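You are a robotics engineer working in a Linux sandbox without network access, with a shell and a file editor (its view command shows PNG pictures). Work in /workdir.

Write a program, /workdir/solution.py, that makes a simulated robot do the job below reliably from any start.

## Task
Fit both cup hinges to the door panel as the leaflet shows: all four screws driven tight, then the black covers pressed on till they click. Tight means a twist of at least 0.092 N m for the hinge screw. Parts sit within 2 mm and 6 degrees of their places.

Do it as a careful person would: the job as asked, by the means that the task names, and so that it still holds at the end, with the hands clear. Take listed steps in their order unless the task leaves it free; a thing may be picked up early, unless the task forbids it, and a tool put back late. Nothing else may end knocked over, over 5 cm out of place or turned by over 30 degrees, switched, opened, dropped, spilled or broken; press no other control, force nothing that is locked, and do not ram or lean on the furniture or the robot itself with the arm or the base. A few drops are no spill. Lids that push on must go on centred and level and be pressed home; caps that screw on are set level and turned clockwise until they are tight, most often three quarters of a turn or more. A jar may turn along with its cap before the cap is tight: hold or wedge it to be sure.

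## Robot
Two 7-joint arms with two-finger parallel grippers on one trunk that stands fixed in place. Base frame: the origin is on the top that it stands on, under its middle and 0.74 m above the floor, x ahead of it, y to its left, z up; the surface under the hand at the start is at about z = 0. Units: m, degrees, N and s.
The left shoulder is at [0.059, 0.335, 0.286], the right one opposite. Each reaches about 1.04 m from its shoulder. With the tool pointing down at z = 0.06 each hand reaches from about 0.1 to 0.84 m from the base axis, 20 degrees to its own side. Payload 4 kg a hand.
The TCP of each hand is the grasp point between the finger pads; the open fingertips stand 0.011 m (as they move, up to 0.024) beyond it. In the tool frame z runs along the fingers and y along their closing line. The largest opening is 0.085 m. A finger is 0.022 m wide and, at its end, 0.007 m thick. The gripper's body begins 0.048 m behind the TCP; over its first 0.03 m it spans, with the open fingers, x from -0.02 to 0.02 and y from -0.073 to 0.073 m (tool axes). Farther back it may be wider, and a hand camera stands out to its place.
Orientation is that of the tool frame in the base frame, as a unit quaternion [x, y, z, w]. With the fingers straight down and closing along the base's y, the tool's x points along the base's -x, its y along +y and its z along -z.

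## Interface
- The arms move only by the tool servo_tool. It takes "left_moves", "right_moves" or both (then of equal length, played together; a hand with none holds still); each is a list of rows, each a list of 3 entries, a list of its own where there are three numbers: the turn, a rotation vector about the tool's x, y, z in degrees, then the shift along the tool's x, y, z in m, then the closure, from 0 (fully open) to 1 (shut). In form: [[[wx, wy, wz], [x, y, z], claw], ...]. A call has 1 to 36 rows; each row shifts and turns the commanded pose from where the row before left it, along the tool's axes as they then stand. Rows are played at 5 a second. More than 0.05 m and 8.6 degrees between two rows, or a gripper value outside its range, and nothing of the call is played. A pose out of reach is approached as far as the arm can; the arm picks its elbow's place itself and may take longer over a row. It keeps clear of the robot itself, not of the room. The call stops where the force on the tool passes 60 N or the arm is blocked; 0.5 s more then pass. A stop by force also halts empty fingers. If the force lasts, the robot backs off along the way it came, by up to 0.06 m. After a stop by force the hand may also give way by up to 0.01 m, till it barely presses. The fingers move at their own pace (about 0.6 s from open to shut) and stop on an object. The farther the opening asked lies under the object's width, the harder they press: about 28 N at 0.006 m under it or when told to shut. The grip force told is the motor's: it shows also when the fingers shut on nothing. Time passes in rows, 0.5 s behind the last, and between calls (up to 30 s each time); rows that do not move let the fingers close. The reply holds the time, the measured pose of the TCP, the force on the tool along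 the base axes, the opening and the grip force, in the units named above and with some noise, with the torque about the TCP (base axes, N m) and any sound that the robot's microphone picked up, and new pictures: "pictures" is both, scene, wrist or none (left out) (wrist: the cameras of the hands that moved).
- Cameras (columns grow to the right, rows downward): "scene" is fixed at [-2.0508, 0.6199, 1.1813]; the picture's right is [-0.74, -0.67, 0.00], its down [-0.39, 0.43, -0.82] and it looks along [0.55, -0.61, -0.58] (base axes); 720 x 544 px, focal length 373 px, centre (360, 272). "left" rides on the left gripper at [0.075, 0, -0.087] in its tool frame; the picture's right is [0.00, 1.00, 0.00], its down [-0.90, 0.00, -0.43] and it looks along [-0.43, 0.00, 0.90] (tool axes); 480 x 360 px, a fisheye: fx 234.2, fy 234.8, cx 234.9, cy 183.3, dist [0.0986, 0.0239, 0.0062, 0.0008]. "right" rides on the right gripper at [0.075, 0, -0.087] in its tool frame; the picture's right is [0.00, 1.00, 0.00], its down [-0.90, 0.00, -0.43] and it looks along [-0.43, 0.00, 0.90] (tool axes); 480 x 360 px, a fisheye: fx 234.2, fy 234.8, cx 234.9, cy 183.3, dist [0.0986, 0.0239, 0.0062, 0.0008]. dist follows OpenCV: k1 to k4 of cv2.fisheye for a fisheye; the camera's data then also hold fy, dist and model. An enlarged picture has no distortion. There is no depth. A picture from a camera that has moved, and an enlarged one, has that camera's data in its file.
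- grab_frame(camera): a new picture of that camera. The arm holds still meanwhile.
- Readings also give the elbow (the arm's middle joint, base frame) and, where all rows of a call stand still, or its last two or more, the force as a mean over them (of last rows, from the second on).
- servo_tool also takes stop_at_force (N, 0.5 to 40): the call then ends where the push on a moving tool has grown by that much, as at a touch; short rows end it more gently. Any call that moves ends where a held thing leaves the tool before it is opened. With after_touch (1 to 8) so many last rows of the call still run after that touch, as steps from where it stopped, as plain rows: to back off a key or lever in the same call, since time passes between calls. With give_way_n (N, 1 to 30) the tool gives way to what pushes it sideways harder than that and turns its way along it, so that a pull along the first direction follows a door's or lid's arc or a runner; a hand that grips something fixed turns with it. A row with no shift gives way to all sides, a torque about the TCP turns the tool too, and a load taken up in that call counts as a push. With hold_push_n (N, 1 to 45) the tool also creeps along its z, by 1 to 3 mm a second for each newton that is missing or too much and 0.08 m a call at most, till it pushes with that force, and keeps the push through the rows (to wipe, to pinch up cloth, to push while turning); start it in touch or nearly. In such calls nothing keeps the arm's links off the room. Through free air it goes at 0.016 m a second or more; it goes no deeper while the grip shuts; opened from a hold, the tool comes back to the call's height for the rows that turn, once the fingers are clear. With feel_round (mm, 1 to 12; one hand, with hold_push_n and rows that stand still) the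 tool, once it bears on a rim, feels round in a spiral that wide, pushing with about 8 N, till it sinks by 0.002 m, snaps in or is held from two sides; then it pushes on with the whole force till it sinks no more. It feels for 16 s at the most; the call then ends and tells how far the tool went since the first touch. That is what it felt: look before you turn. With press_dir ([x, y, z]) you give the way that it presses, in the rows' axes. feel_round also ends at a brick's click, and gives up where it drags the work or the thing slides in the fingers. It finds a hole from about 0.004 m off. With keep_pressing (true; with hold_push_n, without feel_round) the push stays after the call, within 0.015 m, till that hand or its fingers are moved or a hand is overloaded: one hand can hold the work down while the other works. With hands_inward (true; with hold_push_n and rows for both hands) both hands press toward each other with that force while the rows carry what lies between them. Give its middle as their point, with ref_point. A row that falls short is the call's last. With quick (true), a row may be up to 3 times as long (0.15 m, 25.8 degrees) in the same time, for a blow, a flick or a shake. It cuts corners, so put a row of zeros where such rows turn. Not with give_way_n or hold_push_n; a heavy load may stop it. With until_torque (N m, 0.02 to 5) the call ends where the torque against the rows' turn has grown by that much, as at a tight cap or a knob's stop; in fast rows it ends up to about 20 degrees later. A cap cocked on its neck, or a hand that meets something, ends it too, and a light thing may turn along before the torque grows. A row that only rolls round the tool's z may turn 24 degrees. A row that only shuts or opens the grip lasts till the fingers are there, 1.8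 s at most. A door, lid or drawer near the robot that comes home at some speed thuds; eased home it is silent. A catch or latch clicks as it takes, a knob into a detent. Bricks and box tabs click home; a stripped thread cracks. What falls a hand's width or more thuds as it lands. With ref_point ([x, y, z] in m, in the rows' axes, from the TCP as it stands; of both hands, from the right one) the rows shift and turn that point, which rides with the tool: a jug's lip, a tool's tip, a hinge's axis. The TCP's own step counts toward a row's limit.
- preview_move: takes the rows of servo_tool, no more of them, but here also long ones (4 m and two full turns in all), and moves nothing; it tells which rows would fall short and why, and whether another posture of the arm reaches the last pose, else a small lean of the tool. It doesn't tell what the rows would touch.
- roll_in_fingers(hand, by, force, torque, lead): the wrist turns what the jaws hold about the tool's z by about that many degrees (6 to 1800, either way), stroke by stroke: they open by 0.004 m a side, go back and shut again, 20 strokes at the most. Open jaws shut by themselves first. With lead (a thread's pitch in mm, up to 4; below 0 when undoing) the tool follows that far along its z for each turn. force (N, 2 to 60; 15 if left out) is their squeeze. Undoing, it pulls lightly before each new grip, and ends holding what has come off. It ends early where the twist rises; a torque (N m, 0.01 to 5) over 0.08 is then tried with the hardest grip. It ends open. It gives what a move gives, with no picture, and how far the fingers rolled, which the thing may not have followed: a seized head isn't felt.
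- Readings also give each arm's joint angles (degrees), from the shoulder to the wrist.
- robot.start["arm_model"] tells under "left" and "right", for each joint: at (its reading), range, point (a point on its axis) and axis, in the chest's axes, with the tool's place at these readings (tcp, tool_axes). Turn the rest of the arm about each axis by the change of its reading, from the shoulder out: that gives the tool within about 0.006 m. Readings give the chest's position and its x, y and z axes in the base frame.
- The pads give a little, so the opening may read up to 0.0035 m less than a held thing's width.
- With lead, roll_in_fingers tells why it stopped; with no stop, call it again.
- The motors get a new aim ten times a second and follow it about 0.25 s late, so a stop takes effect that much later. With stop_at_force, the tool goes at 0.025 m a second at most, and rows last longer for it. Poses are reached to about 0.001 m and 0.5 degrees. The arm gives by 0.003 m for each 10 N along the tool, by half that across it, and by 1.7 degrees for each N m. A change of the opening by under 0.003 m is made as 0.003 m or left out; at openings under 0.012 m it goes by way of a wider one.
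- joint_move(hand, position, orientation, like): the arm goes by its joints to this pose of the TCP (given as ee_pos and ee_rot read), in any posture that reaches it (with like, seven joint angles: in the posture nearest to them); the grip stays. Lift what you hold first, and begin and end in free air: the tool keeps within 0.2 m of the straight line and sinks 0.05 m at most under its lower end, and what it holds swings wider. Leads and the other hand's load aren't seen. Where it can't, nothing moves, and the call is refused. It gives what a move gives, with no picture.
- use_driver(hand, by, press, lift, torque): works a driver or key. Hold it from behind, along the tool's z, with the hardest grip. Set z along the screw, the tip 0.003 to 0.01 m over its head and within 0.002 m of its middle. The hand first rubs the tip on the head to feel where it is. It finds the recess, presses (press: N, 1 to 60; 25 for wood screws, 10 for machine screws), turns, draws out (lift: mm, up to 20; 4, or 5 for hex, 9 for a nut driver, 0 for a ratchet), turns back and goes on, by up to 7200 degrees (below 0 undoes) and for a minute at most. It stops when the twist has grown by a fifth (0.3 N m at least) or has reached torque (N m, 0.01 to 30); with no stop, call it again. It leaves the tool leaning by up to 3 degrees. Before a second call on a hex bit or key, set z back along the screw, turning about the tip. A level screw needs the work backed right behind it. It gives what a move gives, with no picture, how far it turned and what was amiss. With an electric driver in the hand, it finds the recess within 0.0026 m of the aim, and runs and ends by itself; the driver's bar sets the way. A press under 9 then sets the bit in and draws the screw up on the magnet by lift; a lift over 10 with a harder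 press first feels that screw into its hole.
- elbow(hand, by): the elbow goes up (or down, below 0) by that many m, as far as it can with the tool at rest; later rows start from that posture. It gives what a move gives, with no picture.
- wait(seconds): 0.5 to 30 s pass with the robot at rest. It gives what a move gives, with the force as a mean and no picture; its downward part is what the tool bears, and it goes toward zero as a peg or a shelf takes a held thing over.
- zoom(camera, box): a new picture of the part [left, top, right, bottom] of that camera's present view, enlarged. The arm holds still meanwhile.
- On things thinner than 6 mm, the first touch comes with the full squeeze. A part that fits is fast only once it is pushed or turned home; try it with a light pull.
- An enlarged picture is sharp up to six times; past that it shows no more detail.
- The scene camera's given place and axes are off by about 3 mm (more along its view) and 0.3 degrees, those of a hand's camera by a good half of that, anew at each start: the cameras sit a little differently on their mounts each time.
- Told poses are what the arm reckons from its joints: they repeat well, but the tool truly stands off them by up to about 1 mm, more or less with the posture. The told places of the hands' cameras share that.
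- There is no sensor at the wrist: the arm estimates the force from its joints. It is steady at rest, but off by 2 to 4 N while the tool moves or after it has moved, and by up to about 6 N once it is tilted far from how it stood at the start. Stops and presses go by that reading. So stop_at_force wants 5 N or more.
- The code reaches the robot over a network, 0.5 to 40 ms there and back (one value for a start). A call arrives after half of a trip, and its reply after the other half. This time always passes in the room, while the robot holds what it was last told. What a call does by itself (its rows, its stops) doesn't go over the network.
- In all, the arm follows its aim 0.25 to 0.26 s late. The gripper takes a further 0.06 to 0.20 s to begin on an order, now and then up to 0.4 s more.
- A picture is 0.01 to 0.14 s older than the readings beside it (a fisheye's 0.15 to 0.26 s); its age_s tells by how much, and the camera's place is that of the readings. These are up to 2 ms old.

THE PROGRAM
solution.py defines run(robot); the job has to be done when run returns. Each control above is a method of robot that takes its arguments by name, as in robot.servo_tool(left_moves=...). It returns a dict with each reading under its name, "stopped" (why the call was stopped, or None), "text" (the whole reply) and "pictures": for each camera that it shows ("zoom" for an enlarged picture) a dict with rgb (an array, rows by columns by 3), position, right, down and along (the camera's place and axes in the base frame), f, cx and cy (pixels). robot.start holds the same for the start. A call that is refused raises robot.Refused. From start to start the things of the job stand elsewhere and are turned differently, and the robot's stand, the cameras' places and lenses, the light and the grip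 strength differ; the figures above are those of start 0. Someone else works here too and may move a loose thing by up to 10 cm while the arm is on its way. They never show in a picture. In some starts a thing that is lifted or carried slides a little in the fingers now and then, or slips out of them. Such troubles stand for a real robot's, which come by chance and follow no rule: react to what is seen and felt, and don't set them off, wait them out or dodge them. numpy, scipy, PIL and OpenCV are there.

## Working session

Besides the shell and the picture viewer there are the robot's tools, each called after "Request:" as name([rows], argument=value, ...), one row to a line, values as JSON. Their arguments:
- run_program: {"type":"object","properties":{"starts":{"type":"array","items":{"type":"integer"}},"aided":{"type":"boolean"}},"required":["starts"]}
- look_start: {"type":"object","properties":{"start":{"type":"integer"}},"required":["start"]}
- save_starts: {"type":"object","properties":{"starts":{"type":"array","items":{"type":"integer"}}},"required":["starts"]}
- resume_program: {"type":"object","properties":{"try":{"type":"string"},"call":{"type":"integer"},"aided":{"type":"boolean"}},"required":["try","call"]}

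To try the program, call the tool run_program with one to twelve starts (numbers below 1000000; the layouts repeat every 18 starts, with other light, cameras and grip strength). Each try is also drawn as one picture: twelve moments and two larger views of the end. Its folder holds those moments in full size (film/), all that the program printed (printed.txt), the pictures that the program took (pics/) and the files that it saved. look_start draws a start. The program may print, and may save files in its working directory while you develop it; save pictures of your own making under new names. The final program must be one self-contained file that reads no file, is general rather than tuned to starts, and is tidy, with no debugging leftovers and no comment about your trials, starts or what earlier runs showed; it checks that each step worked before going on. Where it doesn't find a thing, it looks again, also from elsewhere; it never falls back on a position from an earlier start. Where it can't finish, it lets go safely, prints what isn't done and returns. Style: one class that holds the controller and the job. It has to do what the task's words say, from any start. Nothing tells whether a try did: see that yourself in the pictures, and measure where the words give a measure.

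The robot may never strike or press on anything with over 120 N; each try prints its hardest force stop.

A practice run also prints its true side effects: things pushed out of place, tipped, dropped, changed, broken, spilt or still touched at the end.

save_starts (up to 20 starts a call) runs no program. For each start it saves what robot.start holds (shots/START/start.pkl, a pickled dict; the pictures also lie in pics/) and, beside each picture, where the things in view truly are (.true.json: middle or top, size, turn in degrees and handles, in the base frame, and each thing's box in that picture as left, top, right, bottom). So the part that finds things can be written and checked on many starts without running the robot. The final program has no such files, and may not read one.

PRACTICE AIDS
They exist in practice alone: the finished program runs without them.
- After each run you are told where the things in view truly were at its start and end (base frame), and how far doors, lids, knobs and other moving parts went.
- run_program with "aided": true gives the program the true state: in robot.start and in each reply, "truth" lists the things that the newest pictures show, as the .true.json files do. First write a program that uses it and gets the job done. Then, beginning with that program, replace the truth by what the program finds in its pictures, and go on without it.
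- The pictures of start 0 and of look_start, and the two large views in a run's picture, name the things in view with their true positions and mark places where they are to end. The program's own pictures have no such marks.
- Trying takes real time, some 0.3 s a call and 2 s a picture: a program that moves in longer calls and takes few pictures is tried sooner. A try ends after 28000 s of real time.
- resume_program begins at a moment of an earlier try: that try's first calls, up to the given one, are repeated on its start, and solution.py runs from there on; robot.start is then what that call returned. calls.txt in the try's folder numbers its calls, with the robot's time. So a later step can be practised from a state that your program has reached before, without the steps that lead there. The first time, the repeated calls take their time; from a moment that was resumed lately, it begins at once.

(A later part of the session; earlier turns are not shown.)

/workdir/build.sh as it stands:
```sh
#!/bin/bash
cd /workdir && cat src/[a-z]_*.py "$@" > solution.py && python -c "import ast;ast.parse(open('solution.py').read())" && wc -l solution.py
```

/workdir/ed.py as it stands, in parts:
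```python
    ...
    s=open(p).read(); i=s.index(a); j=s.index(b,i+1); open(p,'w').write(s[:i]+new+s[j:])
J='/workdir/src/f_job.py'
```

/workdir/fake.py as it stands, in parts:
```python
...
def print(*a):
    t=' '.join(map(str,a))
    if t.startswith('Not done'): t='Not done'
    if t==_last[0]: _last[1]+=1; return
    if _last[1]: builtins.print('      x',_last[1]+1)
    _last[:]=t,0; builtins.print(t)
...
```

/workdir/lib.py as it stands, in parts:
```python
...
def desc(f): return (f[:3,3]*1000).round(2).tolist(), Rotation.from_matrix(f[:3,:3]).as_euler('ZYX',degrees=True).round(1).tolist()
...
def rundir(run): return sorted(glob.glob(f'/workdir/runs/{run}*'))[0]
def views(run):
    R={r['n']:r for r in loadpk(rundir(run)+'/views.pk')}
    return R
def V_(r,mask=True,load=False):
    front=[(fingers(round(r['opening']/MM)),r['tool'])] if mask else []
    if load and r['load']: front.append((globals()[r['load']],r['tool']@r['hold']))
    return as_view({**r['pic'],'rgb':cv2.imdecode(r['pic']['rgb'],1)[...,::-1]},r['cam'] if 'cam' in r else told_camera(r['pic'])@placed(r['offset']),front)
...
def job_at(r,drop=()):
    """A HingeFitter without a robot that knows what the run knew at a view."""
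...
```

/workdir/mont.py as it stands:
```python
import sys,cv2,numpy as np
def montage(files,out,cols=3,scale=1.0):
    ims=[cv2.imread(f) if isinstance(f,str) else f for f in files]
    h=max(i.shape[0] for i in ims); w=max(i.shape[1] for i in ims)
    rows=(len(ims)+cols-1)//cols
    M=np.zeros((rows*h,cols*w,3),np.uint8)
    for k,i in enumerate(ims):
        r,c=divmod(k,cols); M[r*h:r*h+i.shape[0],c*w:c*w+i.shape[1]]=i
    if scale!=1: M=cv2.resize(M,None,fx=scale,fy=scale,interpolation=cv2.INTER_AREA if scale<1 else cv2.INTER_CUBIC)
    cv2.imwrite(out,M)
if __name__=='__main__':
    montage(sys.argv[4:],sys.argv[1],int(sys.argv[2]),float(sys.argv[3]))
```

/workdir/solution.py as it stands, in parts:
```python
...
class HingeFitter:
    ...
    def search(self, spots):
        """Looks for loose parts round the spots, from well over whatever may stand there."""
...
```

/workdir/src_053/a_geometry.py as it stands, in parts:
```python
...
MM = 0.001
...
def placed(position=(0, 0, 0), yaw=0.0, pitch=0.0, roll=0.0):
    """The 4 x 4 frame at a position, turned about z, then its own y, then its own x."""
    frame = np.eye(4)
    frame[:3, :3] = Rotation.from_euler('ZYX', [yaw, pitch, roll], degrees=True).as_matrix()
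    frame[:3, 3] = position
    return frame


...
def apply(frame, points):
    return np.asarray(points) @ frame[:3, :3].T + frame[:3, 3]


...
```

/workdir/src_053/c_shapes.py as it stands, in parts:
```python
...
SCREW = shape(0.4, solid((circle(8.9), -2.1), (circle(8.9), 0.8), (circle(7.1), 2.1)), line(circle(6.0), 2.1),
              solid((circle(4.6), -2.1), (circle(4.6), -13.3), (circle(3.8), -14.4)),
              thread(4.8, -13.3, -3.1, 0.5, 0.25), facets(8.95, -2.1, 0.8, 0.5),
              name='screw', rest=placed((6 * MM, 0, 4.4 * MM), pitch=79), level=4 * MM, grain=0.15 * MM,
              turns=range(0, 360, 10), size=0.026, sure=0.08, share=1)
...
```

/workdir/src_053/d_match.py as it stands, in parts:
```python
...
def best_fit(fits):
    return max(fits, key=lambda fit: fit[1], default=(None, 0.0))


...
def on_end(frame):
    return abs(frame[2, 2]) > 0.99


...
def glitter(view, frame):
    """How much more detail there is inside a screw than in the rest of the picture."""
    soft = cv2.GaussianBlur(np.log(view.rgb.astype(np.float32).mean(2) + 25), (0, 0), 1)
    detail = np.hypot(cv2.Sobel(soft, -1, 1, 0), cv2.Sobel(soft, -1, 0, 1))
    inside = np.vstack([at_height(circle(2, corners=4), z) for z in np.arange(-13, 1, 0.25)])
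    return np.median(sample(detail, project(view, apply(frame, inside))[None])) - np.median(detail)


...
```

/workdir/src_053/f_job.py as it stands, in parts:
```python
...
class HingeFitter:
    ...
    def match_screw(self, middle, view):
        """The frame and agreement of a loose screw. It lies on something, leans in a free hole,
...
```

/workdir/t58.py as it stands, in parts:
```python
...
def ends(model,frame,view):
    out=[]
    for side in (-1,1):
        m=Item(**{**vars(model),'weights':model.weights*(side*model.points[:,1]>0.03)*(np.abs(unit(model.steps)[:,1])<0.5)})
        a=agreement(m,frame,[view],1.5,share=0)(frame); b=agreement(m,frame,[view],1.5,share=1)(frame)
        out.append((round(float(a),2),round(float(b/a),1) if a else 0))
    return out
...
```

```bash
cd /workdir && cat > t70.py <<'E'
import re,glob,ast,numpy as np
rows=[]
for f in sorted(glob.glob('runs/04[1-9]*/log.txt')+glob.glob('runs/05*/log.txt')):
    truth={}
    for l in open(f):
        m=re.search(r' view (\d+) (\[.*\])',l)
        if m:
            try: truth[int(m[1])]=ast.literal_eval(m[2])
            except Exception: pass
            continue
        m=re.search(r'fit v(\d+) match joined \((\S+) (\S+) (\S+)\|(\S+) (\S+) (\S+)\) (\S+)',l)
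        if m and int(m[1]) in truth:
            x,y,z,_,_,roll,s=map(float,m.groups()[1:])
            near=[t for t in truth[int(m[1])] if t[0]=='screw' and np.hypot(t[1]-x,t[2]-y)<12 and abs(t[3]-z)<20]
            rows.append((s,f.split('/')[1],int(m[1]),'head' if abs(roll)>90 else 'tip',(x,y,z),[t[-1] for t in near]))
rows.sort(reverse=True)
print(len(rows))
for kind in('head','tip'):
    T=[r for r in rows if r[3]==kind and any((t>160) if kind=='head' else t<15 for t in r[5])]
    F=[r for r in rows if r[3]==kind and r not in T]
    print(kind,'true',[(r[0],r[1][-3:]) for r in T][:45])
    print(kind,'false');[print('  ',r) for r in F[:14]]
E
python t70.py; sed -n 660,693p solution.py; grep -n "UPRIGHT_SCREWS" -A3 solution.py | head -20
```

```text
2450
head true [(0.43, '201'), (0.43, '201'), (0.42, '201'), (0.42, '201'), (0.42, '156'), (0.41, '201'), (0.39, '201'), (0.38, '201'), (0.31, '201'), (0.24, '156'), (0.24, '156'), (0.24, '156'), (0.22, '156')]
head false
   (0.31, '043_start136', 55, 'head', (193.0, -163.8, 2.1), [79])
   (0.24, '043_start136', 63, 'head', (192.4, -164.0, 2.1), [79])
   (0.23, '055_start201', 543, 'head', (341.5, 75.1, 19.7), [79])
   (0.23, '041_start124', 85, 'head', (297.3, 157.2, 20.2), [0])
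   (0.22, '055_start203', 45, 'head', (347.5, 660.6, 20.1), [79])
   (0.22, '044_start157', 52, 'head', (313.9, 55.0, 20.1), [79])
   (0.22, '043_start147', 64, 'head', (367.0, -25.2, 20.0), [79])
   (0.22, '041_start135', 64, 'head', (317.7, -3.2, 19.9), [79])
   (0.22, '041_start131', 84, 'head', (447.2, 480.5, 20.0), [])
   (0.22, '041_start131', 65, 'head', (312.7, 657.8, 20.9), [79])
   (0.21, '055_start201', 109, 'head', (173.6, -241.6, 12.1), [])
   (0.21, '055_start201', 81, 'head', (211.0, -194.4, 2.1), [])
   (0.21, '055_start196', 62, 'head', (323.3, -239.4, 2.1), [78])
   (0.21, '044_start159', 60, 'head', (183.4, -121.3, 2.1), [79])
tip true [(0.53, '196'), (0.48, '149'), (0.47, '199'), (0.38, '192'), (0.35, '124'), (0.18, '196')]
tip false
   (0.27, '043_start136', 55, 'tip', (193.4, -163.5, 14.4), [79])
   (0.25, '055_start201', 540, 'tip', (345.3, 33.7, 32.0), [180])
   (0.25, '043_start136', 63, 'tip', (193.0, -163.8, 14.4), [79])
   (0.24, '055_start201', 538, 'tip', (345.0, 33.9, 32.0), [180])
   (0.24, '055_start201', 107, 'tip', (346.0, 32.6, 32.0), [180])
   (0.22, '055_start201', 188, 'tip', (345.7, 33.8, 32.0), [180])
   (0.22, '050_start174', 85, 'tip', (57.5, 172.4, 14.4), [])
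   (0.21, '055_start201', 135, 'tip', (345.7, 33.5, 32.0), [180])
   (0.21, '055_start201', 80, 'tip', (345.7, 34.6, 32.0), [180])
   (0.21, '044_start156', 85, 'tip', (225.7, -82.7, 14.4), [180])
   (0.21, '041_start127', 45, 'tip', (384.6, 54.4, 32.4), [79])
   (0.2, '055_start201', 388, 'tip', (345.9, 34.1, 32.0), [180])
   (0.2, '044_start149', 72, 'tip', (346.2, 659.1, 32.6), [79])
   (0.2, '043_start140', 71, 'tip', (149.1, 235.4, 14.4), [])
    scores = found / (total + len(inside))
    return shifted(frame, shifts[scores.argmax()]), scores.max()


def glitter(view, frame):
    """How much more detail there is inside a screw than in the rest of the picture."""
    soft = cv2.GaussianBlur(np.log(view.rgb.astype(np.float32).mean(2) + 25), (0, 0), 1)
    detail = np.hypot(cv2.Sobel(soft, -1, 1, 0), cv2.Sobel(soft, -1, 0, 1))
    inside = np.vstack([at_height(circle(2, corners=4), z) for z in np.arange(-13, 1, 0.25)])
    return np.median(sample(detail, project(view, apply(frame, inside))[None])) - np.median(detail)


def leaning_screw(model, mouth, view):
    """The frame and agreement of a screw that leans with its tip in the mouth of a hole.
    Seen end on, it can't be told from the hole itself."""
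    frame, _ = match(model, placed(mouth - UP * model.sunk) @ model.rest, view, 4 * MM)
    frame, score = refine(SCREW, frame, [view], 'xyXY', share=1)
    side_on = unit(view.frame[:3, 3] - frame[:3, 3]) @ frame[:3, 2] < 0.88
    return frame, score * side_on * (glitter(view, frame) > 0.1)


def specks(view, centre, reach, step=0.5 * MM):
    """Places of a screw's size that have detail in all directions, as (point, strength)."""
    rgb, blank = flatten(view, placed(centre), reach, step)
    light = np.log(cv2.GaussianBlur(rgb, (0, 0), 0.7) + np.float32(25)).mean(2)
    detail = np.sqrt(np.maximum(cv2.cornerMinEigenVal(light, 5), 0))
    detail = cv2.morphologyEx(detail, cv2.MORPH_OPEN, cv2.getStructuringElement(cv2.MORPH_ELLIPSE, (7, 7)))
    strength = 4 * cv2.GaussianBlur(detail, (0, 0), 5)
    crests = (strength == ndimage.maximum_filter(strength, 25)) & (strength > 0.07)
    crests &= ~ndimage.maximum_filter(blank, int(20 * MM / step), mode='constant', cval=True)
    return [(centre + np.append(crest[::-1] - len(blank) // 2, 0) * step, strength[tuple(crest)])
            for crest in np.argwhere(crests)]


370:UPRIGHT_SCREWS = [lying(SCREW, pitch, (0, 0, z), turns=[0]) for pitch, z in ((0, 2.1), (180, -2.1))]
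371-LEANING_SCREWS = [lying(SCREW, pitch, SCREW_TIP / MM, sunk=sunk * MM) for pitch, sunk in ((32, 2), (46, 0.5), (60, 0))]
372-
373-SCREW_BLOCK = shape(4, line(rectangle(40, 136), 16), *[line(circle(5, 0, y, 6), 16) for y in (-48, -16, 16, 48)],
--
1371:        upright = [match(model, placed(foot) @ model.rest, view, 0.017) for foot in feet for model in UPRIGHT_SCREWS]
1372-        fits += [(frame, 0.85 * score) for frame, score in upright if score > 0.24 and not self.in_bore(frame[:3, 3])]
1373-        fits += [leaning_screw(model, self.mouth(hole), view) for hole in self.holes for model in LEANING_SCREWS
1374-                 if hole.cup.hinge and not hole.screw and np.linalg.norm(self.mouth(hole) - middle) < 0.02]
```

```bash
cd /workdir && sed -n 548,568p solution.py; sed -n 1366,1376p solution.py; grep -n "def job_at" -A32 lib.py; grep -n "def views" -A12 lib.py; grep -n "def " lib.py
```

```text
def bottom(model, frame):
    return apply(frame, model.points)[:, 2].min()


def on_end(frame):
    return abs(frame[2, 2]) > 0.99


def footing(model, frame):
    """The frame on its support under a thing at rest."""
    return frame @ inverse(model.rest)


def sightings(model, point, yaw, view, reach, step, count):
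    """Frames in which the model, at rest near a point of its support, might be what the view shows."""
    frames = [placed(point, yaw + turn) @ model.rest for turn in model.turns]
    return scan(getattr(model, 'coarse', model), frames, view, placed(point + UP * model.level), reach, step, count)


    def match_screw(self, middle, view):
        """The frame and agreement of a loose screw. It lies on something, leans in a free hole,
        or has come to stand on one of its ends."""
        feet = self.supports(SCREW, middle, view.frame[:3, 3], 0.01)
        fits = [match(SCREW, placed(foot) @ SCREW.rest, view, 0.017) for foot in feet]
        upright = [match(model, placed(foot) @ model.rest, view, 0.017) for foot in feet for model in UPRIGHT_SCREWS]
        fits += [(frame, 0.85 * score) for frame, score in upright if score > 0.24 and not self.in_bore(frame[:3, 3])]
        fits += [leaning_screw(model, self.mouth(hole), view) for hole in self.holes for model in LEANING_SCREWS
                 if hole.cup.hinge and not hole.screw and np.linalg.norm(self.mouth(hole) - middle) < 0.02]
        return best_fit((frame, score * (glitter(view, frame) > 0.04)) for frame, score in fits)

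36:def job_at(r,drop=()):
37-    """A HingeFitter without a robot that knows what the run knew at a view."""
38-    g=globals()
39-    j=HingeFitter.__new__(HingeFitter); j.things=[]; j.mirages=[]; j.missed_at=[]; j.load=None; j.setbacks=0
40-    j.cups=[Item(seat=placed((x*MM,y*MM,CUP_FLOOR)),hinge=None) for x,y in CUPS]; j.holes=[Item(cup=c,y=y,screw=None) for c in j.cups for y in HOLES_Y]
41-    for m,f,s in r['things']:
42-        if m in drop and s is None: continue
43-        t=j.add(g[m],f); t.seat=s
44-        if m=='PANEL': j.panel=t
45-        if m=='WALL': j.wall=t
46-        if m=='HINGE' and s is not None: j.cups[int(s[1,3]>0)].hinge=t
47-    return j
28:def views(run):
29-    R={r['n']:r for r in loadpk(rundir(run)+'/views.pk')}
30-    return R
31-def V_(r,mask=True,load=False):
32-    front=[(fingers(round(r['opening']/MM)),r['tool'])] if mask else []
33-    if load and r['load']: front.append((globals()[r['load']],r['tool']@r['hold']))
34-    return as_view({**r['pic'],'rgb':cv2.imdecode(r['pic']['rgb'],1)[...,::-1]},r['cam'] if 'cam' in r else told_camera(r['pic'])@placed(r['offset']),front)
35-RUNS=lambda p:[d[len('/workdir/runs/'):] for d in sorted(glob.glob('/workdir/runs/'+p+'*'))]
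36-def job_at(r,drop=()):
37-    """A HingeFitter without a robot that knows what the run knew at a view."""
38-    g=globals()
39-    j=HingeFitter.__new__(HingeFitter); j.things=[]; j.mirages=[]; j.missed_at=[]; j.load=None; j.setbacks=0
40-    j.cups=[Item(seat=placed((x*MM,y*MM,CUP_FLOOR)),hinge=None) for x,y in CUPS]; j.holes=[Item(cup=c,y=y,screw=None) for c in j.cups for y in HOLES_Y]
6:def old(run,n): return as_view(pickle.load(open(glob.glob(f'runs/{run}*/v{n:03d}_*.pkl')[0],'rb'))['pic'])
7:def draw(view,items,scale=2,others=(),text=''):
15:def desc(f): return (f[:3,3]*1000).round(2).tolist(), Rotation.from_matrix(f[:3,:3]).as_euler('ZYX',degrees=True).round(1).tolist()
16:def rec(run): return pickle.load(open(glob.glob(f'runs/{run}*/views.pkl')[0],'rb'))
17:def ground(v,z,px=(240,240)):
19:def truth(V,name):
21:def loadpk(path):
27:def rundir(run): return sorted(glob.glob(f'/workdir/runs/{run}*'))[0]
28:def views(run):
31:def V_(r,mask=True,load=False):
36:def job_at(r,drop=()):
```

```bash
cd /workdir && grep -n "def shove" -B2 -A32 solution.py; grep -n "def fetch" -A48 solution.py
```

```text
1546-        return near and self.relay(min(near, key=lambda other: difference(other.frame, thing.frame)[0]))
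1547-
1548:    def shove(self, screw):
1549-        """Makes a screw lie better: one that stands on end is pushed over with a pad, any other is
1550-        pinched as it lies and dragged into the open. Tells whether a way for that was found."""
1551-        upright, middle, boxes = on_end(screw.frame), apply(screw.frame, SCREW.middle), self.obstacles(screw)
1552-        height = bottom(SCREW, screw.frame) + pad_end(0.009) + (11 if upright else 1.2) * MM
1553-        spheres, options = np.vstack([hand_spheres(0.028), hand_spheres(0.009) * [1, 0, 1, 1]]), []
1554-        for hand, yaw, aside, side in product(HANDS, range(0, 360, 10), (0, 3, -3, 6, -6, 8.5, -8.5), (-1, 1)):
1555-            frame = tool_frames([*middle[:2], height, yaw, 0]) @ placed((aside * MM, 0, 0))
1556-            stroke = side * 0.025 * frame[:3, int(upright)]
1557-            way = shifted(frame, [UP * 0.03, 0 * UP, stroke / 2, stroke])
1558-            free = gaps(np.array([[*middle + stroke, 0]]), boxes, 0)[0]
1559-            cost = (strain(self.arms[hand], way[None], spheres, boxes)[0] + (aside / 6) ** 2
1560-                    + 4 * max(1 - free / 0.03, 0) + 2 * self.on_rim(middle + stroke, 0.015))
1561-            options += [Item(hand=hand, cost=cost, way=way, stops=[(way[0], spheres, boxes)])] * bool(cost < np.inf)
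1562-        option = self.plan(options)
1563-        if option:
1564-            screw.moves, screw.misses, screw.examined = screw.moves + 1, screw.misses + 1, False
1565-            self.use(option.hand)
1566-            self.grip(0.028)
1567-            self.travel(option.way[0])
1568-            self.dead_ends.append(option.way[0])
1569-            self.settle(shifted(option.way[1], UP * 0.022), np.zeros(3), 0.5 * MM)
1570-            if not self.feel(-0.022, step=3 * MM):
1571-                self.grip(0.028 if upright else 0)
1572-                self.slide(option.way[3], 3 * MM, stop_at_force=10)
1573-                screw.frame = shifted(screw.frame, (self.tool() - option.way[1])[:3, 3] * [1, 1, 0])
1574-                self.grip(0.028)
1575-            self.rise(0.03)
1576-        return option is not None
1577-
1578-    def fetch(self, model, goals):
1579-        """Takes up a part so that it can be brought to one of the goals. Where it lies badly for
1580-        that, it is first set down on the panel in a better way."""
1578:    def fetch(self, model, goals):
1579-        """Takes up a part so that it can be brought to one of the goals. Where it lies badly for
1580-        that, it is first set down on the panel in a better way."""
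1581-        for _ in range(7):
1582-            if self.load:
1583-                return
1584-            thing = self.driver if model is DRIVER else self.pick(model)
1585-            option = direct = self.plan(self.transfers(thing, thing.frame, goals, True))
1586-            if model is not DRIVER and not (direct and direct.total < 5 + 2 * thing.moves):
1587-                option = self.relay(thing, goals) or direct
1588-            if model is not DRIVER and (not option or thing.misses % 3 == 2):
1589-                option = self.make_room(thing) or option
1590-            awkward = not option or option.total > 9 + 2 * thing.moves or thing.misses % 4 == 3
1591-            if model is SCREW and (awkward or on_end(thing.frame)) and self.shove(thing):
1592-                continue
1593-            if not option:
1594-                thing.misses, thing.examined = thing.misses + 1, False
1595-                break
1596-            if self.take(option) and option is not direct:
1597-                option.thing.moves += 1
1598-                self.set_down([option.goal])
1599-        if not self.load:
1600-            raise Trouble(f'no way to take the {model.name} was found')
1601-
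1602-    def take(self, option):
1603-        """Takes up a thing, unless a close look shows that it lies otherwise than was thought."""
1604-        thing, grasp_, model, planned = option.thing, option.grasp, option.thing.model, option.thing.frame
1605-        self.use(option.hand)
1606-        roomy = gaps(carried(self.tool(), hand_spheres(grasp_.opening)), self.obstacles(), 0.01).min() > 0.01
1607-        self.grip(grasp_.opening if roomy else min(grasp_.opening, self.reading('opening')))
1608-        self.travel(option.stops[0][0])
1609-        self.grip(grasp_.opening)
1610-        there = self.locate_driver() if model is DRIVER else option.blind and thing.examined or self.locate(thing)
1611-        if not there or not alike(planned, thing.frame, 0.01, 12):
1612-            return False
1613-        target = thing.frame @ inverse(grasp_.hold)
1614-        self.settle(shifted(target, UP * model.hover * (0.4 if model is SCREW else 0.9)), grasp_.spot, MM)
1615-        self.feel(target[2, 3] + 2 * MM - self.tool()[2, 3], step=3 * MM)
1616-        if self.tool()[2, 3] < target[2, 3] + 4 * MM:
1617-            lower = min(thing.misses, 2) * 0.7 * MM
1618-            self.settle(shifted(target, -UP * lower), grasp_.spot, (0.35 if model is SCREW else 0.8) * MM)
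1619-            hold = shifted(grasp_.hold, (apply(inverse(self.tool()) @ target, grasp_.spot) - grasp_.spot) * [1, 0, 1])
1620-            self.grip(0)
1621-            if abs(self.reading('opening') - grasp_.width) < 2.5 * MM:
1622-                self.load, thing.misses = Item(thing=thing, grasp=grasp_, taken=hold, hold=hold, misses=0), 0
1623-                self.rise(model.hover, 0.008)
1624-                return True
1625-            self.grip(grasp_.opening)
1626-        thing.misses, thing.examined = thing.misses + 1, not option.blind
```

```bash
cd /workdir && diff -r src src_053 && python - <<'E'
p='src/f_job.py'; s=open(p).read()
old='''        return best_fit((frame, score * (glitter(view, frame) > 0.04)) for frame, score in fits)
'''
new='''        return best_fit((frame, score * (glitter(view, frame) > 0.04 or on_end(frame) and score > 0.28))
                        for frame, score in fits)
'''
assert s.count(old)==1
s=s.replace(old,new)
old='''        or has come to stand on one of its ends."""'''
new='''        or has come to stand on one of its ends, where its outline has to do without its glitter."""'''
assert s.count(old)==1
open(p,'w').write(s.replace(old,new))
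E
cat > t71.py <<'E'
from lib import *
for run,ns in (('055_start201',(80,81,107,109,135,188,388,538,539,540,543)),('044_start156',(85,86,87)),('043_start136',(55,63))):
    R=views(run)
    for n in ns:
        r=R[n]
        if 'things' not in r: continue
        j=job_at(r); v=V_(r)
        ray=v.frame[:3,2]
        T=[t for t in r['truth'] if t['name']=='screw']
        log=open(rundir(run)+'/log.txt').read()
        import re
        m=re.search(r'fit v%d match SCREW .* from \((\S+) (\S+) (\S+)\|'%n,log)
        if not m: continue
        p=np.array([float(x) for x in m.groups()])*MM
        mid=apply(placed(p,0,79),SCREW.middle)
        f,s=j.match_screw(mid,v)
        t=min(T,key=lambda t:np.linalg.norm(np.array(t['centre'])-f[:3,3]))
        print(run,n,desc(f),round(s,2),'| true',np.round(np.array(t['centre'])*1000).tolist(),t['tilt'])
E
python t71.py
```

```text
Traceback (most recent call last):
  File "/workdir/t71.py", line 17, in <module>
    t=min(T,key=lambda t:np.linalg.norm(np.array(t['centre'])-f[:3,3]))
ValueError: min() iterable argument is empty
```

```bash
cd /workdir && sed -i "s/if t\['name'\]=='screw'/if 'screw' in t['name'] and 'block' not in t['name'] and 'driver' not in t['name'] and 'yaw' in t/" t71.py && python t71.py; head -5 lib.py
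```

```text
055_start201 80 ([346.62, 33.36, 19.7], [170.4, 0.0, 180.0]) 0.35 | true [346.0, 34.0, 27.0] 180
055_start201 81 ([224.35, -203.55, 14.4], [-34.4, 79.0, -0.0]) 0.0 | true [441.0, -49.0, 25.0] 0
055_start201 107 ([346.93, 33.12, 19.7], [-177.2, 0.0, -180.0]) 0.32 | true [346.0, 34.0, 27.0] 180
055_start201 109 ([191.53, -252.08, 14.4], [-33.5, 79.0, 0.0]) 0.0 | true [441.0, -49.0, 25.0] 0
055_start201 135 ([346.14, 33.4, 19.7], [-177.0, 0.0, -180.0]) 0.37 | true [346.0, 34.0, 27.0] 180
055_start201 188 ([346.46, 33.6, 19.7], [-179.9, 0.0, -180.0]) 0.35 | true [346.0, 34.0, 27.0] 180
055_start201 388 ([346.25, 33.56, 19.7], [-177.7, 0.0, -180.0]) 0.36 | true [346.0, 34.0, 27.0] 180
055_start201 538 ([346.3, 33.65, 19.7], [-174.9, 0.0, -180.0]) 0.35 | true [346.0, 34.0, 27.0] 180
055_start201 539 ([348.31, 32.92, 22.0], [-17.4, 79.0, 0.0]) 0.0 | true [346.0, 34.0, 27.0] 180
055_start201 540 ([346.31, 33.66, 19.7], [-178.9, 0.0, -180.0]) 0.33 | true [346.0, 34.0, 27.0] 180
055_start201 543 ([342.54, 74.94, 22.0], [-41.4, 79.0, 0.0]) 0.22 | true [338.0, 79.0, 21.0] 79
044_start156 85 ([226.93, -82.7, 2.1], [176.4, 0.0, -180.0]) 0.36 | true [226.0, -82.0, 9.0] 180
044_start156 86 ([224.47, -83.92, 4.4], [-161.1, 79.0, 0.0]) 0.12 | true [226.0, -82.0, 9.0] 180
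044_start156 87 ([224.76, -83.07, 4.4], [-159.9, 79.0, -0.0]) 0.11 | true [226.0, -82.0, 9.0] 180
043_start136 55 ([192.98, -163.84, 2.1], [-178.8, 0.0, -180.0]) 0.26 | true [203.0, -168.0, 3.0] 79
043_start136 63 ([196.85, -165.56, 4.4], [152.2, 79.0, 0.0]) 0.24 | true [203.0, -168.0, 3.0] 79
import glob,pickle,time,json,os,sys
for f in sorted(glob.glob('/workdir/src/[a-m]_*.py')): exec(compile(open(f).read(),f,'exec'))
from mont import montage
np.set_printoptions(precision=4,suppress=True,linewidth=170)
HINGE1, HINGE2, HINGE3, HINGE4, HINGE5, HINGE6 = HINGES[1:]; COVER1, COVER2, COVER3 = COVERS[1:]
```

```bash
cd /workdir && ./build.sh && cp solution.py old/solution_056.py && diff old/solution_053.py solution.py; python -c "import ast;ast.parse(open('solution.py').read());print('ok')"; awk 'length>120' solution.py | wc -l
```

```text
1914 solution.py
1368c1368
<         or has come to stand on one of its ends."""
---
>         or has come to stand on one of its ends, where its outline has to do without its glitter."""
1375c1375,1376
<         return best_fit((frame, score * (glitter(view, frame) > 0.04)) for frame, score in fits)
---
>         return best_fit((frame, score * (glitter(view, frame) > 0.04 or on_end(frame) and score > 0.28))
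>                         for frame, score in fits)
ok
0
```

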